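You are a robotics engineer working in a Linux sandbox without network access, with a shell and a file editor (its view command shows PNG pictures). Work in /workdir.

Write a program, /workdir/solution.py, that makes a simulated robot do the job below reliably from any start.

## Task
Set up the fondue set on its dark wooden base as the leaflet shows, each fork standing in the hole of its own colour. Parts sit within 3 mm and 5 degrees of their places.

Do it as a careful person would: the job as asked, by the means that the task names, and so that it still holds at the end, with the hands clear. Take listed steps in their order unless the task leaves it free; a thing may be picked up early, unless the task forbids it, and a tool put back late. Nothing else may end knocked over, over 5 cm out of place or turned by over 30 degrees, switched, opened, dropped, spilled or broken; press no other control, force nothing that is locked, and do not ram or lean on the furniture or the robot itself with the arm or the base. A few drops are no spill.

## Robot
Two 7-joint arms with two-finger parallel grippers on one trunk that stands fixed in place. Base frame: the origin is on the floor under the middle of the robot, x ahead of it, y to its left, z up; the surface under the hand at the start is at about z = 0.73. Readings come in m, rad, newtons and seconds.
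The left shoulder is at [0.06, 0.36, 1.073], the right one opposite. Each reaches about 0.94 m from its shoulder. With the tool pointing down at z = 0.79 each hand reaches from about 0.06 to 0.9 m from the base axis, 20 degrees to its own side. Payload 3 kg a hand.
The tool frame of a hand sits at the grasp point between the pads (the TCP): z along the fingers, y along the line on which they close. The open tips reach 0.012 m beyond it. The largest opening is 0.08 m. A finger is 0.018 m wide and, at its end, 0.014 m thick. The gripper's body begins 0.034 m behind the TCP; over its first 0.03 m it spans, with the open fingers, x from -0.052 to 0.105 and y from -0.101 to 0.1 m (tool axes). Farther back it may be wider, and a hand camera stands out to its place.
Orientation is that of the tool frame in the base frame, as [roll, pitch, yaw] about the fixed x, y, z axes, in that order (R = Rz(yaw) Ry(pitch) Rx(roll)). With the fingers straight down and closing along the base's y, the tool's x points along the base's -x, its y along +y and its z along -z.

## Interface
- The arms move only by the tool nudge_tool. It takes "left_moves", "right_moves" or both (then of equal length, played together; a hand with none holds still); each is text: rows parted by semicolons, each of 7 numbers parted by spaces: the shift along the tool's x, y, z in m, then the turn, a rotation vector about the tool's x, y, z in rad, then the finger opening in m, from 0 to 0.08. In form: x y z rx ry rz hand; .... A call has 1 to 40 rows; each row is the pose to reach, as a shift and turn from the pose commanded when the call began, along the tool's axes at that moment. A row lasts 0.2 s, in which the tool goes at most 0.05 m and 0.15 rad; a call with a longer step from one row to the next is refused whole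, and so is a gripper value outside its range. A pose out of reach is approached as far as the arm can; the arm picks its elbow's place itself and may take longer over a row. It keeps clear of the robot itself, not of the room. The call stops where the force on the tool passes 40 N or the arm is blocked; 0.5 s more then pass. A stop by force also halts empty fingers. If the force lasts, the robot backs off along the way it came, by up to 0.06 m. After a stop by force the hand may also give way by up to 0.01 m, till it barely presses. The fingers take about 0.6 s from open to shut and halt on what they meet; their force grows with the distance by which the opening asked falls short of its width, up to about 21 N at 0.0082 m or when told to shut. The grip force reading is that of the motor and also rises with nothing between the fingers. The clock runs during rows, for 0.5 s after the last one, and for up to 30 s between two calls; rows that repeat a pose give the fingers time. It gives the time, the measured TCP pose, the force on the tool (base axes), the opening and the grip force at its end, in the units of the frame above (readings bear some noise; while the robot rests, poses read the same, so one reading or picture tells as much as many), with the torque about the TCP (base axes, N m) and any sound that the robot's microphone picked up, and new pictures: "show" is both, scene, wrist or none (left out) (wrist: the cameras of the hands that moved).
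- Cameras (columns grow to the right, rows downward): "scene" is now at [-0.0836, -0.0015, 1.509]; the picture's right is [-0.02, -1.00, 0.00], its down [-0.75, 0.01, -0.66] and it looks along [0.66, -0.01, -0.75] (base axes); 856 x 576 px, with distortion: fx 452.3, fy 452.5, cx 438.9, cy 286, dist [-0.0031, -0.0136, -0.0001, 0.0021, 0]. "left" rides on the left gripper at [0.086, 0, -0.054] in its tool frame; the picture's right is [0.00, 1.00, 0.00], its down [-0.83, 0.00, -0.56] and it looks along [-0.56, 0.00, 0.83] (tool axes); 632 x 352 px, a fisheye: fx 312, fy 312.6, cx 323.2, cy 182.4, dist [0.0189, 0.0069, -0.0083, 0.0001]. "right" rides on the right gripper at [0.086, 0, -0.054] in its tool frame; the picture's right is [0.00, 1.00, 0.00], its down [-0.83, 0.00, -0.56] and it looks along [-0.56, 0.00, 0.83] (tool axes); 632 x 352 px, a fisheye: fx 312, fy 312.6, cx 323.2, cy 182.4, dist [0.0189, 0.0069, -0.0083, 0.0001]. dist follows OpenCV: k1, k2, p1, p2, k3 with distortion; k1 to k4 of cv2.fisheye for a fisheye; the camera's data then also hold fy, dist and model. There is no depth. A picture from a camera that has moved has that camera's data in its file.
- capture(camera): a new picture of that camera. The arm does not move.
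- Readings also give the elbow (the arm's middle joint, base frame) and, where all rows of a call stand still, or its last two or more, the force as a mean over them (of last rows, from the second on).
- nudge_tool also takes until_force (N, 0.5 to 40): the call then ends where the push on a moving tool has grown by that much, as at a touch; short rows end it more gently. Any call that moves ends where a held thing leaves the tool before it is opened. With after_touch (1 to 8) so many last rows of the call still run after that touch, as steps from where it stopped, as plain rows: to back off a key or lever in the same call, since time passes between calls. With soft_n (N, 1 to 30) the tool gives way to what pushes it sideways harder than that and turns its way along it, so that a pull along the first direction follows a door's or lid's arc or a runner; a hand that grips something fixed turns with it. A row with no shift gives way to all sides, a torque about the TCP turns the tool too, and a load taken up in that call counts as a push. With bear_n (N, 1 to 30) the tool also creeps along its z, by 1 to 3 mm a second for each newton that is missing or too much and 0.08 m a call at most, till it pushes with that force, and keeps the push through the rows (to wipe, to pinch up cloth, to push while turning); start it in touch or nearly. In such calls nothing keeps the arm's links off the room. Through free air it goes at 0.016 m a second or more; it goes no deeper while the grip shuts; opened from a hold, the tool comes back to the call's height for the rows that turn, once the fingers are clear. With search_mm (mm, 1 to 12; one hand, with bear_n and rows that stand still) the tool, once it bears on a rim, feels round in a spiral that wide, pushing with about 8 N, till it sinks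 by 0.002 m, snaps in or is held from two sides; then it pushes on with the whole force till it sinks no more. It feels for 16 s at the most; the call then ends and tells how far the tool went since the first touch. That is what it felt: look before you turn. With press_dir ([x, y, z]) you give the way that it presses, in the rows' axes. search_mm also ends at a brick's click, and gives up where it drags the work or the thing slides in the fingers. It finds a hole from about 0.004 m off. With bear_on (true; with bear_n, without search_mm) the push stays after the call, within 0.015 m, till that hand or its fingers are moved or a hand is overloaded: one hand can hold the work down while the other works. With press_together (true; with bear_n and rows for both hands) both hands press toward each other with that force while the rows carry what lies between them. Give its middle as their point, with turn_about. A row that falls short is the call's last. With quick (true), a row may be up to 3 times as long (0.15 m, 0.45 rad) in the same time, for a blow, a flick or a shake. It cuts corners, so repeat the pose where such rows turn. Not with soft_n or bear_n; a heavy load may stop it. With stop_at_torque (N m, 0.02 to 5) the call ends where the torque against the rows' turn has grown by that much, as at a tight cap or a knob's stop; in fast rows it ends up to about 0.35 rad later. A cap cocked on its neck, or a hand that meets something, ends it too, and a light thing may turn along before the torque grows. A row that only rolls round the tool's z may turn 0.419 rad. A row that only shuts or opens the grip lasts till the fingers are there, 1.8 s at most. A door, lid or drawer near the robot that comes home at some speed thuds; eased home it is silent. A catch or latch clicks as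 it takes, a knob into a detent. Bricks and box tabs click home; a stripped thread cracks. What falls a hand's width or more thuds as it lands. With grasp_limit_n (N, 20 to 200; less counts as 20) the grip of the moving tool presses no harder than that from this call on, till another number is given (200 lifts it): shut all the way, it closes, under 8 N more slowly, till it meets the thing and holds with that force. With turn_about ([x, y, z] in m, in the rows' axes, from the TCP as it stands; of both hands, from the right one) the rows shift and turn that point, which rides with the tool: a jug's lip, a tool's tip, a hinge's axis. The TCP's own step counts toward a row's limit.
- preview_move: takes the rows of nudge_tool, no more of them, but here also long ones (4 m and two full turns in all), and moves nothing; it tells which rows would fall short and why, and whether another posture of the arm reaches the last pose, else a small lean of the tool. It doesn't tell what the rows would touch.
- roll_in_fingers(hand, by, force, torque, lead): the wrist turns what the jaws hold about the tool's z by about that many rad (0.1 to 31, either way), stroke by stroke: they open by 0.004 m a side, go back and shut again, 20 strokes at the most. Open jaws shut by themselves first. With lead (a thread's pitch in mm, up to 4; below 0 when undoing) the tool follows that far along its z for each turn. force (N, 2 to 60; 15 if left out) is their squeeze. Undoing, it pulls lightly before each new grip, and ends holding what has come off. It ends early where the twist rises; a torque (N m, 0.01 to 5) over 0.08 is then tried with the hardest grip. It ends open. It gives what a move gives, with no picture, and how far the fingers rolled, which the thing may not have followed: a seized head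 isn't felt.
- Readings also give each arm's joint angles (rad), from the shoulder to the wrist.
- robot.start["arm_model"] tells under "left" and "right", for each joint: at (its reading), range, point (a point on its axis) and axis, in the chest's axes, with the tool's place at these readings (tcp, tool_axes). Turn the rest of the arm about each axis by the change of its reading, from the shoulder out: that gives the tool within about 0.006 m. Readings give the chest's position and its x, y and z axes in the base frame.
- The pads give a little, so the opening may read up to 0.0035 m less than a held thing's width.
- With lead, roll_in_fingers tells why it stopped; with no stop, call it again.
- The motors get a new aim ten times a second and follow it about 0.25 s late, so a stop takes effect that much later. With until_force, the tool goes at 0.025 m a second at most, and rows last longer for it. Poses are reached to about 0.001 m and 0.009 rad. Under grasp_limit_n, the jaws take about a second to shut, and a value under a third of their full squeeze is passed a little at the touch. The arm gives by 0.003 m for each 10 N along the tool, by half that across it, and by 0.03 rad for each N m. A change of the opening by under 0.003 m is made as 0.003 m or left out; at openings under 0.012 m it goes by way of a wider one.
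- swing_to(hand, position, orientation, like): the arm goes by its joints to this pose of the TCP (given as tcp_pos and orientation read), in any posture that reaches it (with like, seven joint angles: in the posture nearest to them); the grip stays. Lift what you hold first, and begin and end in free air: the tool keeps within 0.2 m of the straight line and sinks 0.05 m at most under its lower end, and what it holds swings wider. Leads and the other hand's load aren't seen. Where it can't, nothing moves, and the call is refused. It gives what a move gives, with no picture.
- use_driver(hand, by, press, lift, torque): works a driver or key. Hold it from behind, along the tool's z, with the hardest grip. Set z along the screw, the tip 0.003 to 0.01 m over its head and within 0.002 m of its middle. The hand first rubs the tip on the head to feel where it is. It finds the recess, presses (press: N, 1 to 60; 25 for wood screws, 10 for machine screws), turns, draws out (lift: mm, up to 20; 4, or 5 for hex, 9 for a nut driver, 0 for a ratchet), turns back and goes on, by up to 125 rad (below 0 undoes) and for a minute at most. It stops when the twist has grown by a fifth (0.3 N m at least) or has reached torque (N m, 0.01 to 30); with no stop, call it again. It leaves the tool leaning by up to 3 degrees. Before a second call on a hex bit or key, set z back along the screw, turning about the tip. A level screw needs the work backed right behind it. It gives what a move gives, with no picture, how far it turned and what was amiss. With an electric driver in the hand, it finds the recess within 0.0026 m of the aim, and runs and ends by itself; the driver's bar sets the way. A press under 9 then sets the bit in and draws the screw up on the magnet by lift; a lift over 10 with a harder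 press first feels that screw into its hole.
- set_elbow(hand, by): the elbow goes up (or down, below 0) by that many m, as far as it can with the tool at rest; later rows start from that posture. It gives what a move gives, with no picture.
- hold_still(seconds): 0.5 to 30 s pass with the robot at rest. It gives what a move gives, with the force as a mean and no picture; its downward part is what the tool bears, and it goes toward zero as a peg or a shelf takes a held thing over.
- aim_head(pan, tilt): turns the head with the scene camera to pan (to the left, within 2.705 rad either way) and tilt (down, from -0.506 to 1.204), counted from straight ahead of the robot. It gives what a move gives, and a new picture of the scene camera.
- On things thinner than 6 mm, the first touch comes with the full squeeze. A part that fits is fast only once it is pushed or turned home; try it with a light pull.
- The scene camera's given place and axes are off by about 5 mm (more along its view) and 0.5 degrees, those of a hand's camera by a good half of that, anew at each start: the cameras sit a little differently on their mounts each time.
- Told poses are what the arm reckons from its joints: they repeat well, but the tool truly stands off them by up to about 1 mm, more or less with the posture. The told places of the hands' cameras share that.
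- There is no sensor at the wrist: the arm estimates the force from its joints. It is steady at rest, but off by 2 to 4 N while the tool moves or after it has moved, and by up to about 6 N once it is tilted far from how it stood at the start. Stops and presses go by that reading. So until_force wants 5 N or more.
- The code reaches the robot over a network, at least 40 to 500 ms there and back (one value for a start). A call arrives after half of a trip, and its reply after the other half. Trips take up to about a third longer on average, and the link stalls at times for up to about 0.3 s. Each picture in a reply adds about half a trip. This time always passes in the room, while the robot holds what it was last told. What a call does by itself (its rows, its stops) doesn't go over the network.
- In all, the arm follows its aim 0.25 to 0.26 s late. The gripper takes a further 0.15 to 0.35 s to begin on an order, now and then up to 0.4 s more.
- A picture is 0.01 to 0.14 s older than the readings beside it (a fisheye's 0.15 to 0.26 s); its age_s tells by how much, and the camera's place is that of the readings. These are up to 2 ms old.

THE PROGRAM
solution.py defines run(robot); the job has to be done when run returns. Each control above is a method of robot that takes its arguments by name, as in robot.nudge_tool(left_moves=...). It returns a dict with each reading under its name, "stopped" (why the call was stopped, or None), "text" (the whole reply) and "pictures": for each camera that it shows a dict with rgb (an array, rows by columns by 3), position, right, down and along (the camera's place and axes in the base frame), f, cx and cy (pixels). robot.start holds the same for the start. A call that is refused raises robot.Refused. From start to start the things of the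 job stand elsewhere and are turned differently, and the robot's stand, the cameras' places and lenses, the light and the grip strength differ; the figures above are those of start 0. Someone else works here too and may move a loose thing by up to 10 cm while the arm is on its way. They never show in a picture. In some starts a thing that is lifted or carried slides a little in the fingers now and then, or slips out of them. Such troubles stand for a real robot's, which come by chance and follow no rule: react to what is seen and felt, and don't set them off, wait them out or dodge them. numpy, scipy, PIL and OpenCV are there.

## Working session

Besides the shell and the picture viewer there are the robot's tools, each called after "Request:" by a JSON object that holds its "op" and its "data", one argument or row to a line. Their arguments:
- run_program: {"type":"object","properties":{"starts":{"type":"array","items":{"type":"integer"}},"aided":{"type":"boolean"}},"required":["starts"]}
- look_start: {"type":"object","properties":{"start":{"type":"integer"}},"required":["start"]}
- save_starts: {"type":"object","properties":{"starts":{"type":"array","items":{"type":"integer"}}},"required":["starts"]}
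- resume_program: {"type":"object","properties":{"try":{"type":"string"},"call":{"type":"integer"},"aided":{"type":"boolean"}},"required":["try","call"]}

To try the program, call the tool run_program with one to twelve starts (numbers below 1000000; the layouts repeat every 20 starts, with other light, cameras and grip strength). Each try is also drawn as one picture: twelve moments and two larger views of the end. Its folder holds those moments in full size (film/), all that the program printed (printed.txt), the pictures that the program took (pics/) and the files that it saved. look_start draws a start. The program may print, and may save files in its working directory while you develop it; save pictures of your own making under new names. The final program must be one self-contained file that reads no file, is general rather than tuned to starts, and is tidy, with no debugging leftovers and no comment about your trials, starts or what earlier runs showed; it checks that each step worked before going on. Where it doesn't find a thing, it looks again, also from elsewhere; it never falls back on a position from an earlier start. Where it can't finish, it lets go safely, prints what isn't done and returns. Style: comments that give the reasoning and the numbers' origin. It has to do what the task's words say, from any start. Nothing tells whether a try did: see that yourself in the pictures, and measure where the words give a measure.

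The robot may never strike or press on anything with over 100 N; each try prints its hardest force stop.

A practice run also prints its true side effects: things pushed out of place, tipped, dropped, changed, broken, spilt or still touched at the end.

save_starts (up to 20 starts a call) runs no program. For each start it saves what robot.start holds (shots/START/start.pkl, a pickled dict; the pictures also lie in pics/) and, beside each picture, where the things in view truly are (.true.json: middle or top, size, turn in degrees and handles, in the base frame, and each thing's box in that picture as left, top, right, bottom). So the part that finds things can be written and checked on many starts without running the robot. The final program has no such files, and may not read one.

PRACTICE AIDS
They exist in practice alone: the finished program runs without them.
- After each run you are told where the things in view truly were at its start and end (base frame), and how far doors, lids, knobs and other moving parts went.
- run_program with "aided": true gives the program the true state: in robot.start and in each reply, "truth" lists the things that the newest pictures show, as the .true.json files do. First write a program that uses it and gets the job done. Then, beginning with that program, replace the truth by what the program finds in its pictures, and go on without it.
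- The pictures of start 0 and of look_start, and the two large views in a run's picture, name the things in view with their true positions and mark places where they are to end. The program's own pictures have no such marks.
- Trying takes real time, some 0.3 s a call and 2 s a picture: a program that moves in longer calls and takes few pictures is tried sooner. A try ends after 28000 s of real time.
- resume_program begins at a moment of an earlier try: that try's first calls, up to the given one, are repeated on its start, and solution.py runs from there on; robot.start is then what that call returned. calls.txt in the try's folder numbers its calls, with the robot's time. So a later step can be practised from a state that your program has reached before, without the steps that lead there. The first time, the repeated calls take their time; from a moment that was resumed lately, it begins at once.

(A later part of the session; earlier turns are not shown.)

```bash
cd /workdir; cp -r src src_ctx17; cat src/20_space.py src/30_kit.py
```

```text
# ---------------------------------------------------------------------------------------------
# The hands, and the room that they need
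# ---------------------------------------------------------------------------------------------

FULL_OPENING, PAD_WIDTH, TIP_LENGTH, TIP_THICKNESS = 0.08, 0.018, 0.012, 0.014      # as given


def fingers(opening):
    """Pad, slanted shank and root of both fingers, in the tool frame."""
    half = opening / 2
    left = [((-PAD_WIDTH / 2, half, -TIP_LENGTH), (PAD_WIDTH / 2, half + TIP_THICKNESS, TIP_LENGTH)),
            ((-0.010, half + 0.002, -0.021), (0.010, half + 0.021, -0.012)),
            ((-0.010, half + 0.008, -0.034), (0.010, half + 0.027, -0.021))]
    return Solid(boxes=left + [((a[0], -b[1], a[2]), (b[0], -a[1], b[2])) for a, b in left])


def tip_depth(lean):
    """How far the fingers' lowest corner is under the TCP when the hand leans so."""
    return TIP_LENGTH * np.cos(lean) + PAD_WIDTH / 2 * abs(np.sin(lean))


def pad_outline(opening):
    """Edges of the black pads and of their white shanks, as the hand camera sees them. The sizes
    were fitted to pictures of many cameras, whose mounts' errors average out."""
    front, top, tip, seam, back = 0.00875, -0.00595, 0.009, 0.0092, 0.0141
    pieces = []
    for mirror in ((1, 1, 1), (1, -1, 1)):
        for a, b, outward, contrast, count in (
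                ((front, seam, top + 0.002), (front, seam, tip - 0.002), Y, DARK_INSIDE, 14),
                ((0.007, seam - 0.001, top), (-0.007, seam - 0.001, top), Y, DARK_INSIDE, 10),
                ((front, 0.001, tip), (front, seam - 0.001, tip), Z, DARK_INSIDE, 8),
                ((front, seam + 0.001, tip), (front, back - 0.001, tip), Z, ANY, 3),
                ((front, 0.002, top), (front, seam - 0.001, top), -Z, ANY, 6),
                ((front, back, top + 0.004), (front, back, tip - 0.002), Y, ANY, 10)):
            a, b = (np.add(p, opening / 2 * Y) * mirror for p in (a, b))
            pieces.append(line(a, b, outward * mirror, contrast, count))
    return Edges.join(pieces)


# The hand in its tool frame, measured in side views: the body; then the box on its back, the
# camera, its strut, and the arm's last link.
PALM = ((-0.024, -0.103, -0.112), (0.024, 0.103, -0.034))
HAND = Solid([(0.046, 0.046, -0.20, -0.107)],
             [PALM, ((-0.053, -0.018, -0.082), (-0.025, 0.018, -0.040)),
              ((0.078, -0.017, -0.082), (0.112, 0.017, -0.046)),
              ((0.024, -0.007, -0.098), (0.078, 0.007, -0.070))])
HAND_SKIN = HAND.points(0.014)
# The hand camera's nominal place on the tool: it looks 34.2 degrees back toward the fingers.
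CAMERA_MOUNT = Pose((0.086, 0, -0.054), rot(-0.5971 * Y) @ rot(np.pi / 2 * Z))

# The clearance that is ample, (sideways, below). The wrist's is large because the arm picks its
# elbow's place itself, which moves the wrist by a few cm.
AMPLE_FINGERS, AMPLE_HAND, AMPLE_WRIST = (0.0075, 0.003), (0.02, 0.012), (0.04, 0.04)
AMPLE_UNDER_WAY = (0.015, 0.015)


class HeightMap:
    """How high the things on the table stand at each place. The hand always comes from above,
    so whatever is under a thing's top counts as solid. `clutter` is a second such map, of things
    whose heights are only guessed."""

    CELL = 0.0025
    ORIGIN = np.array([0.0, -1.0])
    SHAPE = (520, 800)

    def __init__(self, level, clutter=None):
        self.level, self.heights = level, np.full(self.SHAPE, level, np.float32)
        self.clutter = clutter or self
        self.grown = {}

    @classmethod
    def places(cls, z):
        xy = np.moveaxis(np.indices(cls.SHAPE), 0, -1) * cls.CELL + cls.ORIGIN
        return np.dstack([xy, np.full(cls.SHAPE, z)])

    @classmethod
    def cells(cls, points):
        return tuple(np.clip(((points[..., i] - float(cls.ORIGIN[i])) / cls.CELL + 0.5)
                             .astype(np.int32), 0, cls.SHAPE[i] - 1) for i in range(2))

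    def add(self, points):
        """Raises the map to these surface points, which lie closer together than its cells."""
        np.maximum.at(self.heights, self.cells(points), points[:, 2].astype(np.float32))
        self.grown = {}

    def within(self, margin):
        """The map of the greatest heights within `margin`."""
        radius = int(round(margin / self.CELL))
        if radius not in self.grown:
            disc = cv2.getStructuringElement(cv2.MORPH_ELLIPSE, (2 * radius + 1,) * 2)
            self.grown[radius] = cv2.dilate(self.heights, disc)
        return self.grown[radius]

    def gap(self, points, margin=0.0):
        """How far each set of points (..., n, 3) stands above everything within `margin`."""
        return np.min(points[..., 2] - self.within(margin)[self.cells(points)], -1)

    def room(self, points, ample):
        """Clearance of each set of points as a share of `ample`: 1 at most, and below 0 where
        they are inside something."""
        cells, (sideways, below) = self.cells(points), ample
        gaps = {share: np.min(points[..., 2] - self.within(share * sideways)[cells], -1)
                for share in (0.33, 0.67, 1.0)}
        return np.max([np.minimum(share, gap / below) for share, gap in gaps.items()], 0)


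# ---------------------------------------------------------------------------------------------
# The arms
# ---------------------------------------------------------------------------------------------

DOWN = np.diag([-1.0, 1.0, -1.0])
# Lengths from the arm model: TCP to the wrist's level, the wrist's sideways step, shoulder to
# elbow, elbow to wrist, and the angle by which the forearm's axis misses the elbow.
WRIST_BACK, WRIST_STEP, UPPER_ARM, FOREARM, FOREARM_SKEW = 0.207, 0.088, 0.3266, 0.3928, 0.2116
LONGEST_REACH = 0.708           # 11 mm short of the stretched arm
# Wrist and forearm, as the head camera shows them, are covered by balls of 52 mm radius. Their
# centres: (along the wrist's hinge toward the other arm, back along the forearm).
WRIST_BALLS = ((0, 0), (0.04, 0), (0.08, 0), (0.075, 0.06), (0.055, 0.12), (0.02, 0.18), (0, 0.24))
WRIST_DOME = 0.052 * np.concatenate([ring_points(np.sin(t), -np.cos(t), count)
                                     for t, count in ((0, 1), (0.5, 6), (1.0, 10), (1.5, 12))])


def tool_turn(yaw, lean=0.0):
    """Fingers down, camera behind them when seen along `yaw`; lean tips them away from it."""
    return rot(yaw * Z) @ rot(-lean * Y) @ DOWN


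class Posture:
    """Where wrist and forearm stand for tool poses (p, R), with the elbow up."""

    def __init__(self, arm, p, R):
        z = R[..., 2]
        hub = p - WRIST_BACK * z
        outward = unit((hub - arm.shoulder) * [1, 1, 0])
        forearm = unit(outward - 0.5 * Z)
        for _ in range(4):
            step = unit(forearm - np.sum(forearm * z, -1, keepdims=True) * z)
            wrist = hub - WRIST_STEP * step
            reach = np.linalg.norm(wrist - arm.shoulder, axis=-1, keepdims=True)
            ahead = (wrist - arm.shoulder) / reach
            up = unit(Z - ahead[..., 2:] * ahead)
            cosine = (FOREARM ** 2 + reach ** 2 - UPPER_ARM ** 2) / (2 * FOREARM * reach)
            slope = np.arccos(np.clip(cosine, -1, 1)) + FOREARM_SKEW
            forearm = np.cos(slope) * ahead - np.sin(slope) * up
        self.wrist, self.forearm, self.reach = wrist, forearm, reach[..., 0]
        slope -= FOREARM_SKEW
        self.elbow = wrist - FOREARM * (np.cos(slope) * ahead - np.sin(slope) * up)
        self.hinge = -arm.mirror * np.cross(z, step)
        bend = (np.arccos(np.clip(np.sum(forearm * z, -1), -1, 1))
                * np.sign(np.sum(step * outward, -1)))
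        # The last joint reads 0 with the camera toward the wrist; the two arms are mirrored.
        roll = arm.mirror * np.arctan2(np.sum(step * R[..., 1], -1), -np.sum(step * R[..., 0], -1))
        middle, half_range = np.mean(arm.roll_range), np.ptp(arm.roll_range) / 2
        self.roll = middle + wrap(roll - middle)
        # 1 is comfortable and 0 the limit: of the arm's length, of folding it (0.26 m), of the
        # wrist coming straight (its two rolls then line up), and of the last joint's range.
        self.ease = np.minimum.reduce([
            (LONGEST_REACH - self.reach) / 0.03, (self.reach - 0.26) / 0.04,
            (bend - 0.25) / 0.2, (half_range - 0.25 - np.abs(self.roll - middle)) / 0.2,
            np.ones_like(self.reach)])

    def skin(self):
        """Points on the underside of the wrist and of the forearm's last 0.24 m."""
        centres = [self.wrist + a * self.hinge - b * self.forearm for a, b in WRIST_BALLS]
        points = np.stack(centres, -2)[..., None, :] + WRIST_DOME
        return points.reshape(*self.reach.shape, len(centres) * len(WRIST_DOME), 3).astype(np.float32)


def straight(poses, stride):
    """Rows that lead from pose to pose in even steps of at most `stride` m, or 5 rad for each m
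    of it."""
    efforts = np.cumsum([0] + [max(np.linalg.norm(b.p - a.p), 1e-9,
                                   np.linalg.norm(rotvec(a.R.T @ b.R)) / 5) / stride
                               for a, b in zip(poses, poses[1:])])
    marks = np.interp(np.linspace(0, efforts[-1], int(efforts[-1]) + 2)[1:-1], efforts,
                      np.arange(len(poses)))
    return [poses[int(mark)].toward(poses[int(mark) + 1], mark % 1) for mark in marks] + [poses[-1]]


class Trouble(Exception):
    """Something did not go as planned; the text says what."""


class Arm:
    """One arm with its hand camera. Every move is reckoned from the measured pose, so that the
    small steady gap between that and the commanded one drops out."""

    def __init__(self, robot, side):
        self.robot, self.side = robot, side
        self.mirror = -1 if side == "left" else 1
        start = robot.start
        model = start["arm_model"][side]
        self.shoulder = np.add(start["chest position"], model["point"][0])
        self.roll_range = model["range"][6]
        self.take_readings(start)
        self.opening = FULL_OPENING
        self.mount_error, self.mount_support, self.cast = Pose(), 0.0, np.ones(3)

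    def take_readings(self, reply):
        self.reply = reply
        angles = reply[self.side + "_orientation"]
        self.pose = Pose(reply[self.side + "_tcp_pos"],
                         Rotation.from_euler("xyz", angles).as_matrix())
        self.width = reply[self.side + "_gripper_width"]

    def run(self, poses, show=False, **options):
        """Plays these poses as rows. Tells whether a touch that was asked for ended them."""
        origin = self.pose
        while poses:
            steps = [origin.inv() @ pose for pose in poses[:40]]
            turns = [rotvec(step.R) for step in steps]
            # A rotation vector flips at half a turn, so a call ends well before that.
            count = next((i for i, t in enumerate(turns) if np.linalg.norm(t) > 2.6), len(turns))
            rows = [" ".join(f"{v:.6f}" for v in (*step.p, *turn, self.opening))
                    for step, turn in zip(steps[:count], turns)]
            if show and count == len(poses):
                options["show"] = "wrist"
            try:
                reply = self.robot.nudge_tool(**{self.side + "_moves": ";".join(rows)}, **options)
            except self.robot.Refused as refusal:
                raise Trouble(f"a move was refused: {refusal}") from refusal
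            self.take_readings(reply)
            stopped = reply["stopped"] or ""
            if "as much as was asked" in stopped or "it sank" in stopped:
                return True
            if stopped or "out of reach" in reply["text"]:
                raise Trouble(stopped or f"the {self.side} arm fell short")
            origin, poses = poses[count - 1], poses[count:]
        return False

    def glide(self, goal, stride=0.015, show=False, **options):
        """A straight move at `stride` m a row. The arm follows 0.25 s late and a picture is as
        much older again, so two rows that stand still come before one."""
        return self.run(straight([self.pose, goal], stride) + [goal] * (2 * show), show, **options)

    def follow(self, route):
        """Plays a route and gives the view from its end."""
        self.run(route + route[-1:] * 2, show=True)
        return self.view()

    def set_opening(self, opening):
        if opening != self.opening:
            self.opening = opening
            self.run([self.pose] * 3)

    def raise_elbow(self):
        """The elbow can sink over many moves. From 2 cm on, that takes the wrist further from its
        reckoned place than the clearance allows for."""
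        lack = Posture(self, self.pose.p, self.pose.R).elbow[2] - self.reply[self.side + "_elbow"][2]
        if lack > 0.02:
            with suppress(self.robot.Refused):
                self.take_readings(self.robot.set_elbow(hand=self.side, by=float(lack)))

    @property
    def twisted(self):
        """Passing over the shoulder can leave its two rolls half a turn from where they belong,
        and so against their limits."""
        return abs(self.reply[self.side + "_joint angles"][2]) > np.pi / 2

    def straighten(self, like):
        """Takes up the posture nearest to these joint angles, if the elbow has strayed."""
        reckoned = Posture(self, self.pose.p, self.pose.R).elbow
        if self.twisted or np.linalg.norm(reckoned - self.reply[self.side + "_elbow"]) > 0.05:
            with suppress(self.robot.Refused):
                self.take_readings(self.robot.swing_to(
                    hand=self.side, position=list(self.reply[self.side + "_tcp_pos"]),
                    orientation=list(self.reply[self.side + "_orientation"]), like=like))

    def is_near(self, goal):
        off = self.pose.inv() @ goal
        return np.linalg.norm(off.p) < 0.02 and np.linalg.norm(rotvec(off.R)) < 0.2

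    def holds(self, part):
        return self.opening == 0 and part.widths[0] < self.width < part.widths[1]

    def view(self):
        """The hand camera's picture, from the last reply if it came with one."""
        picture = self.reply.get("pictures", {}).get(self.side)
        if picture is None:
            picture = self.robot.capture(camera=self.side)["pictures"][self.side]
        view = View(picture, self.cast)
        self.pose = view.pose @ CAMERA_MOUNT.inv()
        view.pose, view.arm = view.pose @ self.mount_error, self
        view.screens = [(self.pose, fingers(self.width)), (self.pose, Solid(boxes=[PALM]))]
        return view

    def calibrate(self):
        """Finds how the camera sits on its mount from where it sees the wide open fingers, whose
        place is known; the try in which most of their outline agreed is kept. Their white shanks
        tell its colour cast."""
        view, pads = self.view(), pad_outline(self.width)
        view.pose, view.screens = CAMERA_MOUNT, []
        shanks = [(0.01, side * (self.width / 2 + y), z) for side in (1, -1)
                  for y, z in np.linspace((0.011, -0.016), (0.019, -0.027), 6)]
        self.cast = self.cast * view.balance(shanks, np.ones(3))
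< truncated lines 298-436 >
...shap may have turned it unseen
        self.failed_grips = []                  # tool poses that could not be reached or shut on it
        self.gripped = self.in_hand = None      # its pose in the tool frame: at first, and now
        self.home, self.seat = pose, None       # where it was laid out, and where it belongs
        self.rests_on = []
        self.displaced = []                     # the forks moved out of its way, with their places
        self.tries, self.drags, self.allowed = 0, 0, AIMED_MISFIT

    # Its look

    def edges(self, eye):
        """The edges of its body, for a camera at `eye`."""
        raise NotImplementedError

    def marks(self, eye):
        """Further edges, which tell how a round body is turned."""
        return []

    def unhidden(self, pieces, eye):
        edges = Edges.join(pieces)
        return edges.only(~self.hides(edges.points, eye))

    def outline(self, eye):
        return self.unhidden(self.edges(eye) + self.marks(eye), eye)

    def marks_found(self, view, pose):
        """How many points of its marks lie on edges of the picture, and how many are in sight."""
        edges, normals, _ = edges_in_sight(view, lambda eye: self.unhidden(self.marks(eye), eye), pose)
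        pixels = view.project(pose(edges.points))
        found, weight = match_edges(view, pixels, normals, edges.contrast, 2)
        return np.sum(weight * (np.abs(np.sum((found - pixels) * normals, 1)) < 1.6)), len(weight)

    def colour_in(self, view, pose):
        colours = view.colours(pose(self.patch_points))
        return np.median(colours, 0) + 1 if len(colours) else None

    def shows(self, view, fit):
        """Whether a fit is one of this part: by its edges and, unless it is held or fits well
        where it is expected, by its colour."""
        held = self.pose is None and not self.lost
        expected = not self.lost or self.sockets and fit.pose.tilt < UPSET
        if fit.support <= 0.45 or fit.in_view <= 0.25:
            return False
        return bool(held or expected and fit.support > 0.72
                    or self.has_colour(self.colour_in(view, fit.pose), fit))

    def has_colour(self, colour, fit):
        return colour is None or self.blueness[0] < colour[2] / colour[0] < self.blueness[1]

    def socket_at(self, pose):
        """The pose, nearest to this one, in which it stands in a socket; None if it is in none."""
        return next((upright(socket, pose.yaw) for socket in self.sockets
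                     if pose.tilt < UPSET and np.linalg.norm(socket - pose.p) < 0.01), None)

    @property
    def lies(self):
        return self.fallen and self.pose.tilt > UPSET

    @property
    def haunts(self):
        """Where it may be, for all that is known, while it has not been seen well."""
        if self.lost:
            return [self.pose, *self.missed_at]
        return self.missed_at if self.lies and not self.located else []

    # Its grips

    def grips(self):
        """Tool poses in the part's frame; turned about the part's axis they give all others."""
        grips = []
        for lean in np.radians(np.arange(self.leans[0], self.leans[1] + 1, 7.5)):
            rise = (tip_depth(lean) - TIP_LENGTH) * self.over_flange
            grips += [Pose((0, y, self.grip_height + rise), tool_turn(0, lean))
                      for y in {self.grip_radius, -self.grip_radius}]
        return grips

    def can_grip(self, p, R, askew):
        return np.ones(p.shape[:-1], bool)

    def readings(self, pose):
        """The poses that look the same as this one, yet call for other grips."""
        return [pose]

    def feel_turn(self, width):
        """How far it is turned from what was thought, by the width at which it is held."""
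        return 0.0

    # Its seat

    def is_near(self, pose):
        return np.linalg.norm(self.pose(self.middle) - pose(self.middle)) < 0.02

    @property
    def aim(self):
        """The seat, moved most of the way to where the parts under it were seen to stand."""
        offsets = [below.pose.p - below.seat.p for below in self.rests_on if below.misfit < 2]
        return self.seat.shifted(0.7 * np.mean(offsets, 0) * (1, 1, 0)) if offsets else self.seat

    @property
    def misfit(self):
        """How far from its seat it was last seen, as a share of the job's 3 mm and 5 degrees."""
        if self.lost or self.pose is None or self.seat is None:
            return np.inf
        off = self.seat.inv() @ self.pose
        turn = wrap(off.yaw, self.period) if self.period else 0
        return max(np.linalg.norm(off(self.middle) - self.middle) / 0.003,
                   np.hypot(off.tilt, turn) / np.radians(5))


class Cup(Part):
    shape = ([(0.025, 0.028, 0.0, 0.036), (0.0, 0.025, 0.0, 0.003)],)
    circles = ((0.025, 0.036), (0.028, 0.036))
    patch, blueness = ((0.008, 0.0355), (0.016, 0.0355)), GREY
    grip_height, widths, opening, sink = 0.027, (0.052, 0.059), 0.076, 0.0105

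    def edges(self, eye):
        # The polished wall mirrors the wood around it; only the bright lip stands out.
        return [circle(0.025, 0.0356, DARK_INSIDE, 64), circle(0.028, 0.0349, BRIGHT_INSIDE, 64)]


class Crown(Part):
    shape = ([(0.0, 0.024, 0.0, 0.006), (0.0, 0.029, 0.006, 0.010), (0.0105, 0.0145, 0.010, 0.024)],)
    circles = ((0.029, 0.009), (0.0105, 0.024))
    patch, blueness = ((0.017, 0.010), (0.026, 0.010)), (0.0, 0.72)
    period = np.pi / 6
    grip_height, widths, opening, sink = 0.0245, (0.025, 0.032), 0.052, 0.006
    leans, over_flange = (-30, 30), True
    spins = np.radians(np.arange(-15, 15, 5))
    DOTS = Edges.join([circle(0.0025, 0.010, DARK_INSIDE, 8, 0.022 * heading(a))
                       for a in np.radians(np.arange(0, 360, 30))])

    def edges(self, eye):
        return [rim(0.0288, 0.009, 1, 1, eye, GOLD_INSIDE), rim(0.0288, 0.0067, 1, -1, eye, GOLD_INSIDE),
                circle(0.01075, 0.0235, DARK_INSIDE, 32)]

    def marks(self, eye):
        return [self.DOTS]


class Ring(Part):
    shape = ([(0.047, 0.071, 0.0, 0.009)],)
    circles = ((0.071, 0.006), (0.047, 0.006))
    patch, blueness = ((0.052, 0.009), (0.066, 0.009)), GREY
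    stands_at = 0.008
    period = 2 * np.pi / 3
    grip_radius, grip_height, widths, opening, sink = 0.059, 0.009, (0.021, 0.028), 0.044, 0.0095
    leans = (-22.5, 22.5)
    HOLES = Edges.join([circle(0.0045, 0.009, ANY, 20, hole) for hole in LEG_HOLES])

    def edges(self, eye):
        return [rim(r, z, wall, face, eye, DARK_INSIDE, count=72)
                for r, wall in ((0.071, 1), (0.047, -1))
                for z, face in ((0.0086, 1), (0.0005, -1))]

    def marks(self, eye):
        return [self.HOLES]

    def can_grip(self, p, R, askew):
        """Between the holes, so that the pins come up clear of the fingers."""
        return np.linalg.norm(p[..., None, :2] - LEG_HOLES[:, :2], axis=-1).min(-1) > 0.02


class Pot(Part):
    shape = ([(0.0712, 0.0745, 0.024, 0.079), (0.0, 0.069, 0.013, 0.024), (0.0, 0.046, 0.0, 0.013)],
             [((-0.019, 0.070, 0.058), (0.019, 0.091, 0.0652)),
              ((-0.019, -0.091, 0.058), (0.019, -0.070, 0.0652))])
    circles = ((0.071, 0.079), (0.0745, 0.079))
    patch, blueness = ((0.04, 0.079), (0.06, 0.079)), GREY
    period = np.pi
    grip_radius, grip_height, widths, opening, sink = 0.073, 0.066, (0.0008, 0.0075), 0.030, 0.0065
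    leans = (-22.5, 22.5)

    def edges(self, eye):
        return [circle(0.071, 0.0778, -RED_INSIDE, 120),
                fillet(0.0744, 0.0795, 1, 0.0024, eye, count=120),
                flanks(0.0744, 0.025, 0.070, eye, count=16),
                fillet(0.0744, 0.009, -1, 0.015, eye, count=120)]

    def marks(self, eye):
        # The boxes above are the handles' cores; their skins lie 1 mm further out, rounded.
        handles = Edges.join([box_outline(low - 0.001, high + 0.001, eye, ANY, 0.0015, 0.0042)
                              for low, high in self.boxes])
        return [handles.only(np.abs(handles.points[:, 1]) > 0.078)]

    def can_grip(self, p, R, askew):
        """Beside a handle, and with the camera on that side, so that it sees the handle."""
        beside = np.abs(p[..., 0])
        return (beside > 0.034) & (beside < 0.064) & (R[..., 0, 0] * p[..., 0] < 0)


class Collar(Part):
    shape = ([(0.040, 0.070, 0.0, 0.005), (0.040, 0.076, 0.005, 0.008), (0.040, 0.043, 0.008, 0.024)],)
    circles = ((0.076, 0.007), (0.040, 0.024))
    patch, blueness = ((0.055, 0.008), (0.069, 0.008)), GREY
    grip_radius, grip_height, widths, opening, sink = 0.0415, 0.0225, (0.0008, 0.0075), 0.026, 0.0065
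    leans, over_flange = (-22.5, 22.5), True

    def edges(self, eye):
        return [rim(0.076, 0.008, 1, 1, eye, count=96), rim(0.076, 0.006, 1, -1, eye, count=96),
                rim(0.043, 0.0235, 1, 1, eye, crease=ANY), circle(0.0399, 0.0235)]


class Rod(Part):
    """A part that stands only in a socket. One that has fallen is taken from the side, and the
    other hand then takes it from there as if it stood."""

    barrel = ()                 # radius, bottom and top of its thick stretch
    holds = ()                  # the heights at which it is held out to the other hand

    @property
    def barrel_middle(self):
        return np.mean(self.barrel[1:]) * Z

    def likeness(self, colours):
        """A measure that is higher on its barrel than on what is around."""
        raise NotImplementedError

    def side_grips(self, to_hand_over):
        """Tool poses across it, which stop the finger tips 1.5 mm short of what it lies on. For
        the other hand to take it, the camera and the hand's lean must keep away from its top."""
        holds = self.holds if to_hand_over else np.arange(0.008, self.height - 0.005, 0.02)
        grips, body = [], KDTree(self.surface)
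        for z, side, degrees in itertools.product(holds, (1, -1), range(45, 136, 15)):
            if not to_hand_over or degrees >= 75 and z + 0.11 < self.grip_height or (
                    degrees >= 90 and side == 1):
                lean = np.radians(degrees)
                short = tip_depth(lean - np.pi / 2) - self.barrel[0] + 0.0015
                grips.append(Pose((-side * short, 0, z), tool_turn(0, side * lean)))
        return [grip for grip in grips if body.query(grip(HAND_SKIN))[0].min() > 0.008]


class Leg(Rod):
    shape = ([(0.0, 0.00375, 0.0, 0.087), (0.0, 0.0073, 0.008, 0.079)],)
    barrel = (0.0073, 0.008, 0.079)
    patch, blueness = ((0.0073, 0.03), (0.0073, 0.055)), GREY
    grip_height, widths, opening, sink = 0.060, (0.011, 0.018), 0.030, 0.008
    sockets = (*LEG_SLOTS, *(LEG_HOLES - sink * Z))
    holds = (0.018, 0.028)

    def edges(self, eye):
        return [flanks(0.0073, 0.010, 0.077, eye, DARK_INSIDE, 24),
                rim(0.0073, 0.008, 1, -1, eye, DARK_INSIDE, count=32),
                rim(0.0073, 0.079, 1, 1, eye, DARK_INSIDE, ANY, count=32)]

    def likeness(self, colours):
        return -np.log(colours.mean(-1) + 10) - 2 * np.linalg.norm(tint_of(colours), axis=-1)

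    def readings(self, pose):
        return [pose, pose @ Pose(self.height * Z, rot(np.pi * X))][:1 + (pose.tilt > UPSET)]


class Fork(Rod):
    shape = ([(0.0, 0.0052, 0.0, 0.088), (0.0, 0.002, 0.088, 0.165)],
             [((-0.004, -0.0004, 0.165), (0.004, 0.0004, 0.194))])
    barrel = (0.0052, 0.0, 0.088)
    patch = ((0.001, 0.045), (0.001, 0.06), (0.001, 0.075))
    period = np.pi
    grip_height, widths, opening, sink = 0.175, (0.0008, 0.012), 0.018, 0.035
    leans = (-30, 22.5)         # beyond these its lower end is behind the pads, or out of the picture
    sockets = (*FORK_SLOTS, *(FORK_HOLES - sink * Z))
    holds = (0.01, 0.025, 0.04, 0.055, 0.075, 0.11)
    STEM = Solid(shape[0])
    # The head is a Y of wire. Its two branches show well; the tines are mostly between the pads.
    BRANCHES = [Pose(0.165 * Z, rot(slant * Y)) for slant in (0.29, -0.29)]
    HEAD = (0.0081, 0.0027)     # what the fingers read across both tines, and on their flat
    tint = None                 # of its handle, once that has been seen

    def edges(self, eye):
        # It is seen against the holes and their paint, whose rims must not pass for its own.
        contrast = ANY if self.tint is None else -unit(self.tint)
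        return [flanks(0.0052, 0.003, 0.085, eye, contrast, 16),
                rim(0.0051, 0.0, 1, -1, eye, contrast, count=32),
                rim(0.0052, 0.0882, 1, 1, eye, contrast, count=32)]

    @property
    def top_shows(self):
        """The branches serve where its turn is known and the pads don't lie flat on them."""
        return not self.askew and (self.pose is not None or abs(self.gripped.R[1, 1]) < 0.5)

    def marks(self, eye):
        """Its steel: the shaft and the branches."""
        if not self.top_shows:
            return [flanks(0.002, 0.1, 0.16, eye, count=16)]
        branches = [flanks(0.0012, 0.005, 0.0095, pose.inv()(eye), count=8).placed(pose)
                    for pose in self.BRANCHES]
        return [flanks(0.002, 0.1, 0.16, eye, count=10), *branches]

    def unhidden(self, pieces, eye):
        edges = Edges.join(pieces)
        return edges.only(~self.STEM.hides(edges.points, eye))

    def likeness(self, colours):
        tints, hue = tint_of(colours), unit(self.tint)
        return np.maximum(tints @ hue - np.linalg.norm(np.cross(tints, hue), axis=-1), 0)

    def has_colour(self, colour, fit):
        """Its thin edges are matched by chance more often, so more of them and its colour must be
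        in sight. The glossy handle mirrors the wood, which moves its hue by up to 35 degrees and
        takes up to a third of its tint; steel has under half."""
        if fit.support < 0.55 or colour is None:
            return False
        return self.tint is None or tint_of(colour) @ unit(self.tint) > max(
            np.cos(np.radians(42)) * np.linalg.norm(tint_of(colour)), 0.5 * np.linalg.norm(self.tint))

    def can_grip(self, p, R, askew):
        """Across both tines, which keeps it from turning; if it may be askew, by their flat, as
        the pads then turn it square, and with little lean, which gives the best view of it."""
        return (np.abs(R[..., int(askew), 1]) > 0.999) & (R[..., 2, 2] < -0.95 * askew)

    def readings(self, pose):
        return [spun(pose, turn) for turn in np.arange(6 if self.fallen else 1) * np.pi / 6]

    def feel_turn(self, width):
        """Friction can hold the head skewed between the pads. Which way is not felt, so the two
        are tried in turn; from the width across the tines on, it is nearer to that than to flat."""
        across, flat = self.HEAD
        self.askew &= width > flat + 0.0013
        if not self.askew:
            return 0.0
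        if width > across - 0.0003:
            return np.pi / 2
        skew = np.arcsin(width / np.hypot(across, flat)) - np.arctan2(flat, across)
        return (-1) ** self.tries * skew
```

```bash
cd /workdir; cat src/50_moves.py; cat /tmp/t5.py /tmp/t6.py; cat dev/sim.py | head -150
```

```text
# ---------------------------------------------------------------------------------------------
# Choosing grips, viewpoints and routes
# ---------------------------------------------------------------------------------------------

TURNS = np.radians(np.arange(0, 360, 7.5))
STAND_OFF = 0.07                # from here, over its grip, the camera sees the whole of a part
MOST_LEAN = np.radians(65)      # beyond this, what is said of the posture no longer holds
SKEWS = np.radians([0, 20, -20, 40, -40, 60, -60])
MEETING_PLACE = np.array([0.52, 0.0, 1.06])     # in easy reach of both arms, and over everything


def stack(poses):
    return np.array([pose.p for pose in poses]), np.array([pose.R for pose in poses])


class Grips:
    """All grips on a part at one pose, by style and by turn about its axis: whether they are
    possible for an arm (score over 0), and how good they are (merit). With `at_hand`, only those
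    count that are right under the hand as it stands. A side grip may be set at a `skew` to the
    rod, which the pads then swing round as they shut."""

    def __init__(self, arm, heights, part, pose, askew=False, side_grips=None, at_hand=False, skew=0.0):
        self.arm, self.part, self.pose, self.sideways = arm, part, pose, bool(side_grips)
        # The top of a rod that is in no socket may be 4 mm further from where it is seen.
        self.opening = part.opening + 0.008 * (askew and part.fallen and not self.sideways)
        if skew:
            self.opening = (2 * part.barrel[0] + PAD_WIDTH * abs(np.sin(skew))) / np.cos(skew) + 0.008
        turns, grips = [Pose(R=rot(turn * Z)) for turn in TURNS], side_grips or part.grips()
        skewed = [Pose(grip.p * Z, rot(skew * X)) @ grip.shifted(-grip.p * Z) for grip in grips]
        self.local = [[turn @ grip for turn in turns] for grip in skewed]
        p, R = (np.array(a) for a in zip(*map(stack, self.local)))
        self.allowed = part.can_grip(p, R, askew) | self.sideways
        p, R = self.tools = pose(p), pose.R @ R
        posture = Posture(arm, p + STAND_OFF * Z, R)
        lean = np.arccos(np.clip(-R[..., 2, 2], -1, 1))
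        turn = self.turn_from(arm.pose)
        # The hand comes straight down till its tips are 4 mm beyond the top, then along the axis.
        self.along = 0 if self.sideways else part.height - part.grip_height + 0.016
        aside = (p + self.along * pose.axis - arm.pose.p)[..., :2]
        way = np.minimum(np.linalg.norm(aside, axis=-1), 0.1)
        self.score = np.minimum(posture.ease, (MOST_LEAN - lean) / 0.15)
        if at_hand:
            self.score[(way > 0.02) | (turn > 0.2)] = -1
        if skew:
            spine = np.linspace(0, part.height, 40)[:, None] * Z
            swung = np.array([carried(grip.inv()(spine), *tools) for grip, *tools in zip(grips, p, R)])
            self.score[heights.gap(swung) < -0.002] = -1
        # A side grip feels for the surface under it, so it needs less room there.
        ok = self.score > 0
        self.score[ok] = np.minimum(self.score[ok], arm.score(
            heights, p[ok] + 0.002 * self.sideways * Z, R[ok], self.opening, np.mean(part.widths)))
        # Best are an upright part and hand, little moving, and fingers clear of clutter.
        tips = carried(fingers(self.opening).points(0.007), p, R)
        amid_clutter = np.mean(tips[..., 2] < heights.clutter.within(0.005)[heights.cells(tips)], -1)
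        self.merit = (0.15 * self.score - 0.35 * pose.tilt - 0.25 * lean - 0.03 * np.abs(posture.roll)
                      - 0.02 * turn - 0.3 * way - np.sqrt(amid_clutter) - 0.4 * abs(skew))
        for failed in part.failed_grips:
            alike = (np.linalg.norm(p - failed.p, axis=-1) < 0.02) & (self.turn_from(failed) < 0.4)
            self.merit -= 0.4 * alike

    def turn_from(self, pose):
        return np.arccos(np.clip((np.sum(self.tools[1] * pose.R, (-1, -2)) - 1) / 2, -1, 1))

    def level(self):
        """Leaves the grips whose fingers, on their way down, pass on either side of a rod."""
        self.score[np.abs(self.tools[1][..., 2, 1]) > 0.27 * np.sin(self.pose.tilt)] = -1
        return self

    def avoid(self, points):
        """Marks down the grips that bring the hand near these points of the other hand. The two
        fingers' tips do come to 11 mm of each other."""
        tree, ok = KDTree(points), self.score > 0
        for skin, ample in ((fingers(self.opening).points(0.007), 0.01), (HAND_SKIN, 0.025)):
            gaps = tree.query(carried(skin, *self.tools)[ok], distance_upper_bound=ample)[0].min(-1)
            self.score[ok] = np.minimum(self.score[ok], 2 * gaps / ample - 1)
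        return self


class Transfer:
    """The best way for one arm to take a part from one pose to another with a single grip."""

    def __init__(self, source, target):
        part = self.part = source.part
        self.arm, self.opening, self.sideways = source.arm, source.opening, source.sideways
        self.to_hand_over = False
        turn = TURNS[None, :] - TURNS[:, None]
        fits = np.abs(wrap(turn, part.period)) < 1e-3 if part.period and not self.sideways else True
        score = np.minimum(source.score[:, :, None], target.score[:, None, :])
        score = np.where(source.allowed[:, :, None] & fits, score, -1)
        merit = np.where(score > 0, score + source.merit[:, :, None] + target.merit[:, None, :], -9)
        best = style, i, j = np.unravel_index(np.argmax(merit), merit.shape)
        self.score, self.merit = score[best], merit[best]
        self.tool = source.pose @ source.local[style][i]
        self.source = self.tool @ target.local[style][i].inv()
        self.target = spun(target.pose, turn[i, j])
        clear = self.tool.shifted(source.along * self.source.axis)
        self.way_in = [clear.shifted((STAND_OFF - source.along) * Z), clear, self.tool]


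def best_transfer(pairs):
    return max(itertools.starmap(Transfer, pairs), key=lambda transfer: transfer.merit)


def plan_transfer(sources, arms, heights, target, stages):
    """A transfer by one of these sets of grips straight to the target or, where no grip suits
    both ends well, to that one of the `stages` from which the best second one leads there."""
    def grips(pose):
        return {arm: Grips(arm, heights, sources[0].part, pose) for arm in arms}

    def best(sources, targets):
        return best_transfer((source, targets[source.arm]) for source in sources)

    targets = grips(target)
    plan = best(sources, targets)
    # A second handling has its own risk, so it must gain a third of the ample room.
    worth = plan.score + 0.33
    for stage in stages:
        if worth > 0.6:
            break
        first = best(sources, grips(stage))
        if first.score > worth:
            second = best(grips(first.target).values(), targets)
            if second.score > worth:
                plan, worth = first, min(first.score, second.score)
    return plan


def plan_sideways(heights, rod, poses, targets, to_hand_over, at_hand, skews=(0.0,)):
    """A transfer that takes a rod from the side, as it is at one of these poses, to one of the
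    targets, which are listed for each arm."""
    grips = partial(Grips, heights=heights, part=rod, side_grips=rod.side_grips(to_hand_over))
    plan = best_transfer(pair for arm in targets for pair in itertools.product(
        [grips(arm, pose=pose, at_hand=at_hand, skew=skew).level() for pose in poses for skew in skews],
        [grips(arm, pose=pose) for pose in targets[arm]]))
    plan.to_hand_over = to_hand_over
    return plan


def presses(along):
    """Turns of the tool in which a level edge at the end of the shut fingers lies across a rod, so
    that it doesn't roll it aside; with the point that touches, and whether that is on a pad."""
    found = []
    for yaw, aside, side in itertools.product(TURNS, (0, 0.004, -0.004), (1, -1)):
        edges = [(Y, (-side * PAD_WIDTH / 2, aside, TIP_LENGTH), (1, 15, 30, 45)),
                 (X, (aside, side * TIP_THICKNESS, TIP_LENGTH), (12, 24))]
        found += [(tool_turn(yaw) @ rot(side * lean * edge), touch, edge is Y)
                  for edge, touch, leans in edges for lean in np.radians(leans)
                  if abs(tool_turn(yaw) @ edge @ along) < 0.9]
    return map(np.array, zip(*found))


def plan_drag(arms, heights, rod, pose):
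    """Where a lying rod leaves no room for a grip, shut fingers may still get onto its barrel and
    draw it lengthwise to where there is room. Gives the arm, its tool pose at the touch and the
    shift, or None."""
    radius, bottom, top = rod.barrel
    along, surface = unit(pose.axis * (1, 1, 0)), pose(rod.surface)
    # What only grazes its sides will guide it, so just the strip along its middle must be free.
    keel = surface[np.abs((surface - pose.p) @ np.cross(Z, along)) < 0.002]
    R, touches, on_pad = presses(along)
    spots = pose(np.arange(bottom + 0.008, top - 0.005, 0.012)[:, None, None] * Z) + radius * Z
    p = spots - np.einsum("nij,nj->ni", R, touches)
    R = np.broadcast_to(R, (*p.shape, 3))
    grips = partial(Grips, heights=heights, part=rod, side_grips=rod.side_grips(False))
    best, drag = 0.0, None
    for arm, way in itertools.product(arms, (along, -along)):
        # Beside the pads the fingers slide, so those are best that have far to go on the barrel.
        ahead = (top - bottom) / 2 + (pose(rod.barrel_middle) - spots) @ way
        hold, room = np.maximum(on_pad, 8 * ahead - 0.15) + ahead, np.ones(p.shape[:2])
        for length in np.arange(0, 0.2, 0.01):
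            shift = length * way
            # Pressed where it overhangs the ground, the rod would tip up.
            room[heights.gap(spots + shift, 0.005) > 2 * radius + 0.004] = 0
            # The hand needs room to sink by 4 mm, should the fingers run off the rod.
            ok = room > 0
            room[ok] = np.minimum.reduce([room[ok], arm.score(heights, p[ok] + shift, R[ok], 0.0),
                                          arm.score(heights, p[ok] + shift - 0.004 * Z, R[ok])])
            merits = np.sqrt(np.maximum(room, 0)) * hold * (1 - length)
            if merits.max() <= best or heights.gap(keel + shift) < heights.gap(keel) - 0.004:
                break
            gain = max(grips(taker, pose=pose.shifted(shift)).level().score.max() for taker in arms)
            if length and gain * merits.max() > best:
                i = np.unravel_index(np.argmax(merits), merits.shape)
                best, drag = gain * merits[i], (arm, Pose(p[i], R[i]), shift)
    return drag


def held_up(arm, rod):
    """Poses in which a rod is held out to the other hand, so tilted that neither has to lean far."""
    turns = [rot(-arm.mirror * np.radians(degrees) * X) for degrees in (45, 60, 75)]
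    return [Pose(MEETING_PLACE - R @ rod.middle, R) for R in turns]


def plan_viewpoint(arms, heights, target, distance, slant, facing):
    """The arm and tool pose whose camera has a free view of a point from this distance, or from
    a little further if need be, and as nearly as may be at this slant from the vertical and
    along `facing`, either way."""
    R = np.array([tool_turn(yaw, np.radians(lean)) for yaw in TURNS[::2] for lean in range(-30, 31, 15)])
    along = R @ CAMERA_MOUNT.axis
    options = []
    for arm, further in itertools.product(arms, (0, 0.05, 0.1)):
        p = target - (distance + further) * along - R @ CAMERA_MOUNT.p
        sight = target - np.linspace(0.06, distance, 40)[:, None] * along[:, None]
        scores = [arm.score(layer, p, R, FULL_OPENING) for layer in (heights, heights.clutter)]
        score = np.minimum.reduce([*scores, heights.gap(sight, 0.01) / 0.01])
        merit = (score - 0.05 * np.abs(Posture(arm, p, R).roll) - 5 * further
                 - 0.3 * np.linalg.norm(p - arm.pose.p, axis=1)
                 - 0.4 * np.abs(np.arccos(-along[:, 2]) - slant)
                 + 0.7 * np.minimum(np.abs(along @ facing), 0.6))
        options += [(merit[i], arm, Pose(p[i], R[i])) for i in np.flatnonzero(score > 0.3)]
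    if not options:
        raise Trouble("no hand camera can get a view there")
    return max(options, key=lambda option: option[0])[1:]


def turning(arm, start, goal):
    """The tool's orientation as a function of the share of the way, and the whole angle. The
    lean and the turn about the vertical are blended apart, and the turn goes the way round
    that keeps the last joint within its range."""
    leans, yaws, rolls = [], [], []
    for pose in (start, goal):
        lean, away = swing(-Z, pose.axis), pose.p - arm.shoulder
        leans.append(rotvec(lean))
        yaws.append(Pose(R=lean.T @ pose.R @ DOWN).yaw)
        rolls.append(np.arctan2(away[1], away[0]) - arm.mirror * Posture(arm, pose.p, pose.R).roll)
    lean, turn = leans[1] - leans[0], rolls[1] - rolls[0]
    turn += wrap(yaws[1] - yaws[0] - turn)
    return (lambda t: rot(leans[0] + t * lean) @ rot((yaws[0] + t * turn) * Z) @ DOWN,
            abs(turn) + np.linalg.norm(lean))


def cheapest_way(places, tolls):
    """The rows and columns of the cheapest way over a grid of places, from the middle of its first
    row to the middle of its last. A step costs its length times the toll where it is taken."""
    index = np.arange(tolls.size).reshape(tolls.shape)
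    steps = [(index[:-1], index[1:]), (index[:, :-1], index[:, 1:]),
             (index[:-1, :-1], index[1:, 1:]), (index[:-1, 1:], index[1:, :-1])]
    a, b = (np.concatenate([ends.ravel() for ends in side]) for side in zip(*steps))
    lengths = np.linalg.norm(places.reshape(-1, 3)[a] - places.reshape(-1, 3)[b], axis=1) + 1e-6
    graph = csr_matrix((lengths * (tolls.flat[a] + tolls.flat[b]), (a, b)), (tolls.size,) * 2)
    way, last = ([row[len(row) // 2]] for row in (index[0], index[-1]))
    _, (onward,) = dijkstra(graph, False, last, return_predecessors=True)
    while way[-1:] != last:
        way.append(onward[way[-1]])
    return np.transpose(np.unravel_index(way, tolls.shape))


def plan_route(arm, heights, goal, load=None, least_ease=-0.3):
    """Rows that take the tool up, across and down to `goal`, no higher than the things on the
    way demand, and round them where that is shorter. `load` is a held part's skin, in the tool
    frame; it is kept over open ground, where it would do least harm if it fell."""
    start, span = arm.pose, goal.p - arm.pose.p
    orientation, angle = turning(arm, start, goal)
    skin = np.concatenate([HAND_SKIN, fingers(arm.width).points(0.01)] + [load] * (load is not None))

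    def clear_poses(shares, offsets):
        """Poses at these shares of the straight way and offsets from it, raised as needed."""
        p = start.p + shares[..., None] * span + offsets[..., None] * unit(np.cross(Z, span))
        R = np.reshape([orientation(share) for share in shares.flat], (*shares.shape, 3, 3))
        R = np.broadcast_to(R, (*p.shape, 3))
        body, wrist = carried(skin, p, R), Posture(arm, p, R).skin()
        p[..., 2] += np.max([np.maximum(below - layer.gap(points, sideways), 0)
                             for layer, points, (sideways, below) in (
                                 (heights, body, AMPLE_UNDER_WAY), (heights, wrist, AMPLE_WRIST),
                                 (heights.clutter, body, AMPLE_UNDER_WAY))], 0)
        return p, R

    shares = np.linspace(0, 1, int(max(np.linalg.norm(span) / 0.02, angle / 0.15)) + 2)
    offsets = grid((0.24, 0.02)).ravel()
    p, R = clear_poses(shares[:, None], offsets)
    # A climb counts twice, as does a step with the load off the board. One at the end of the
    # arm's reach, or with the load beside something as high as the pot, counts five times.
    ease = Posture(arm, p, R).ease
    tolls = 1 + 4 * (1 - ease) ** 2 + 100 * (ease < -0.2)
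    if load is not None:
        under = heights.cells(p + R @ load.mean(0))
        tolls += heights.heights[under] < heights.level + BOARD_THICKNESS / 2
        tolls += sum(8 * (layer.within(margin)[under] - heights.level)
                     for layer in (heights, heights.clutter) for margin in (0.03, 0.05, 0.08))
    rows, columns = cheapest_way(p * (1, 1, 2), tolls).T
    # The grid's steps are cut in three and their corners rounded off.
    thirds = np.arange(-2, 3 * len(rows)) / 3
    p, R = clear_poses(*(uniform_filter1d(np.interp(thirds, np.arange(len(rows)), values), 5)
                         for values in (shares[rows], offsets[columns])))
    # Each point is as high as its neighbours need, and the way rises and falls just once.
    z = maximum_filter1d(p[:, 2], 5)
    p[:, 2] = np.minimum(np.maximum.accumulate(z), np.maximum.accumulate(z[::-1])[::-1])
    if Posture(arm, p, R).ease.min() < least_ease:
        raise Trouble(f"the {arm.side} arm has no way there within its reach")
    # Rows of 25 mm are an easy pace, at which corners are cut by a few mm only.
    return straight([start, *map(Pose, p, R), goal], 0.025)
exec(open('/workdir/dev/st.py').read())
def comps(arm,H,p,R,op,w):
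    P=Posture(arm,p,R); out=[P.ease]
    for skin,ample in ((fingers(op).points(.007),AMPLE_FINGERS),(fingers(w).points(.007),AMPLE_FINGERS),(HAND_SKIN,AMPLE_HAND),(None,AMPLE_WRIST)):
        pts=P.skin() if skin is None else carried(skin,p,R); out.append(H.room(pts,ample))
    return np.array(out)
for run,n,call in (('038_start416',96,99),('038_start439',119,121),('038_start439',135,131)):
    s,C=job_at(run,n,call); T=s.table; F=fits_of(run)
    rod=[p for p in T.of(Leg) if p.fallen or p.lost][0]
    f=[f for f in F if f['call']==call and f['name']=='leg'][-1]; pose=Pose(*f['pose']); rod.pose=T.base.inv()@pose; rod.lost=False; rod.located=True
    H=T.heights(rod); print(run,call)
    for arm in s.arms:
        rows=[]
        sg=rod.side_grips(False)
        for skew in SKEWS:
            g=Grips(arm,H,rod,pose,side_grips=sg,skew=skew); p,R=g.tools
            ok=(np.abs(R[...,2,1])<.27)&(-R[...,2,2]>np.cos(MOST_LEAN))
            c=comps(arm,H,p[ok]+.002*Z,R[ok],g.opening,np.mean(rod.widths)); idx=np.argwhere(ok); g.level()
            for k in np.argsort(-c.min(0))[:1]:
                i,j=idx[k]; print('  ',arm.side,'skew %3.0f'%np.degrees(skew),'z %2.0f'%(sg[i].p[2]*1e3),'lean %3.0f'%np.degrees(np.arccos(-R[i,j,2,2])),'roll %.2f'%R[i,j,2,1],'ease,open,shut,hand,wrist',c[:,k].round(2),'score %.2f'%g.score.max())
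        print('   places',len(T.open_places(arm,rod)))
exec(open('/workdir/dev/st.py').read())
ims=[]
for run,calls in (('038_start439',(131,137)),('038_start416',(98,)),('038_start404',(12,))):
    C=calls_of(run); F=fits_of(run)
    for call in calls:
        b=[f for f in F if f['name']=='base' and f['call']<=call][-1]; base=Pose(*b['pose'])
        f=[f for f in F if f['call']<=call][-1]; v=view_of(C,f)
        g=grid((.13,.0005),(.19,.0005),(0,1))[:,:,0][::-1,:,[1,0,2]]+(0,.06,.006)
        im=Image.fromarray(np.clip(v.read(v.project(base(g)))*1.3,0,255).astype(np.uint8)); D=ImageDraw.Draw(im)
        px=lambda x,y:((x+.19)/.0005,(.19-y)/.0005)
        for x in np.arange(-.16,.17,.02): D.line([px(x,.083),px(x,.087)],fill=(255,0,255)); D.text(px(x-.005,.1),'%d'%round(x*1e3),fill=(0,0,255))
        for y in np.arange(-.06,.07,.02):
            for x in (-.155,.155): D.line([px(x-.002,y),px(x+.002,y)],fill=(255,0,255))
        D.rectangle([px(-.158,.175),px(-.032,.149)],outline=(0,255,0)); ims.append(im)
sheet(ims,2)
# My own rough rigid-body model of the scene (sizes from src/30_kit.py), to get likely resting poses.
import sys; args=sys.argv[1:]; __name__='x'
exec(open('/workdir/dev/t_plan.py').read()); exec(open('/workdir/dev/st.py').read().split('\n',1)[1])
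import mujoco
def _v(a): return ' '.join('%.6f'%x for x in np.ravel(a))
def _q(R): return np.roll(Rotation.from_matrix(R).as_quat(),1)
def gbox(lo,hi,ex=''): lo,hi=np.array(lo),np.array(hi); return f'<geom type="box" pos="{_v((lo+hi)/2)}" size="{_v((hi-lo)/2)}" {ex}/>'
def geoms(s):
    out=[gbox(*b) for b in s.boxes]
    if isinstance(s,Fork):
        return f'<geom type="cylinder" size=".0052 .044" pos="0 0 .044" density="1200"/><geom type="capsule" size=".002" fromto="0 0 .088 0 0 .165" density="7800"/>'+''.join(f'<geom type="capsule" size=".0012" fromto="{k*.003} 0 .175 {k*.003} 0 .193" density="7800"/><geom type="capsule" size=".0012" fromto="0 0 .165 {k*.003} 0 .175" density="7800"/>' for k in (1,-1))
    for r0,r1,z0,z1 in s.tubes:
        if r0==0: out.append(f'<geom type="cylinder" size="{r1} {(z1-z0)/2}" pos="0 0 {(z0+z1)/2}"/>')
        else:
            for a in np.arange(24)*np.pi/12: out.append(f'<geom type="box" size="{(r1-r0)/2} {r1*np.tan(np.pi/24)} {(z1-z0)/2}" pos="{_v((r0+r1)/2*heading(a)+(z0+z1)/2*Z)}" euler="0 0 {a}"/>')
    return ''.join(out)
def body(s,pose,ex=''): return f'<body pos="{_v(pose.p)}" quat="{_v(_q(pose.R))}">{ex}{geoms(s)}</body>'
def scene(T,part,pose,extra='',mu=.6):
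    """world frame"""
    fixed=body(FIXTURES,T.base)+body(LEAFLET,T.base@T.leaflet)+''.join(body(p,T.base@p.pose) for p in T.standing(part))
    m=mujoco.MjModel.from_xml_string(f'<mujoco><compiler angle="radian"/><option timestep=".001" cone="elliptic" integrator="implicitfast"/><default><geom condim="6" friction="{mu} .003 .0002" solref=".004 1"/></default><worldbody><geom type="plane" size="2 2 1" pos="0 0 .73"/>{body(part,pose,"<freejoint/>")}{fixed}{extra}</worldbody></mujoco>')
    return m,mujoco.MjData(m)
def pose_in(d): return Pose(d.qpos[:3].copy(),Rotation.from_quat(np.roll(d.qpos[3:7],-1)).as_matrix())
def settle(m,d,t=4):
    for i in range(int(t/.1)):
        mujoco.mj_step(m,d,100)
        if i>8 and np.abs(d.qvel).max()<.003: break
    return pose_in(d)
def fall(rng,kind='fork',n=None):
    n=int(rng.integers(20)) if n is None else n; job=job_of(n); T=job.table
    k=8+int(rng.integers(6)) if kind=='fork' else 2+int(rng.integers(3)) if kind=='leg' else dict(cup=0,crown=1,ring=5,pot=6,collar=7)[kind]
    for p in job.steps[:k]: p.pose=p.seat
    f=job.steps[k]; pl=job.plan(f)
    if pl.score<=0: return fall(rng,kind)
    arm=pl.arm; old=arm.pose; ih=pl.tool.inv()@pl.source; f.pose=None; up=(f.sink+.03)*Z; arm.pose=pl.tool.shifted(up); arm.width=.008
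    P=[r@ih for r in [arm.pose]+plan_route(arm,T.heights(),pl.target.shifted(up)@ih.inv(),ih(f.skin)-.015*arm.pose.R[2])]; arm.pose=old; arm.width=.08
    i=rng.integers(len(P)-1); pose=P[i].toward(P[i+1],rng.random()).shifted(-.015*Z); pose.R=rot(rng.normal(size=3)*.02)@pose.R
    m,d=scene(T,f,pose); d.qvel[:3]=(P[i+1].p-P[i].p)/.2; pose=settle(m,d)
    f.pose=T.base.inv()@pose; f.fallen=f.askew=f.located=isinstance(f,Rod)
    return n,k,job,f
def restore(n,k,p,R):
    job=job_of(n)
    for q in job.steps[:k]: q.pose=q.seat
    f=job.steps[k]; f.pose=Pose(p,R); f.fallen=f.askew=f.located=isinstance(f,Rod); f.dropped_at=f.pose; return job,f
def classify(job,f):
    T=job.table; pl=job.plan(f)
    kind='none' if pl.score<=0 else 'hand' if pl.to_hand_over else 'lay' if pl.sideways else 'direct'
    if kind=='none':
        near=sorted((q for q in T.of(Fork) if q is not f),key=lambda q:np.linalg.norm(q.pose.p-f.pose.p))[:3]
        if job.plan(f,near).score>.3: kind='room'
    return kind,pl
if 'run' in args:
  rng=np.random.default_rng(int(args[0])); count={}; all_=[]
  for trial in range(int(args[1])):
    n,k,job,f=fall(rng,args[2]); T=job.table; t0=time.time(); kind,pl=classify(job,f)
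    count[kind]=count.get(kind,0)+1
    if kind=='none': print(trial,n,k,kind,'%.2f'%pl.score,mm(f.pose.p,0),mm(f.pose(f.height*Z),0),'tilt %.0f'%(np.degrees(f.pose.tilt)),'%.0fs'%(time.time()-t0),flush=True)
    all_.append((n,k,kind,f.pose.p,f.pose.R))
  print(count); pickle.dump(all_,open('/workdir/dev/fall_%s_%s.pkl'%(args[2],args[0]),'wb'))
```

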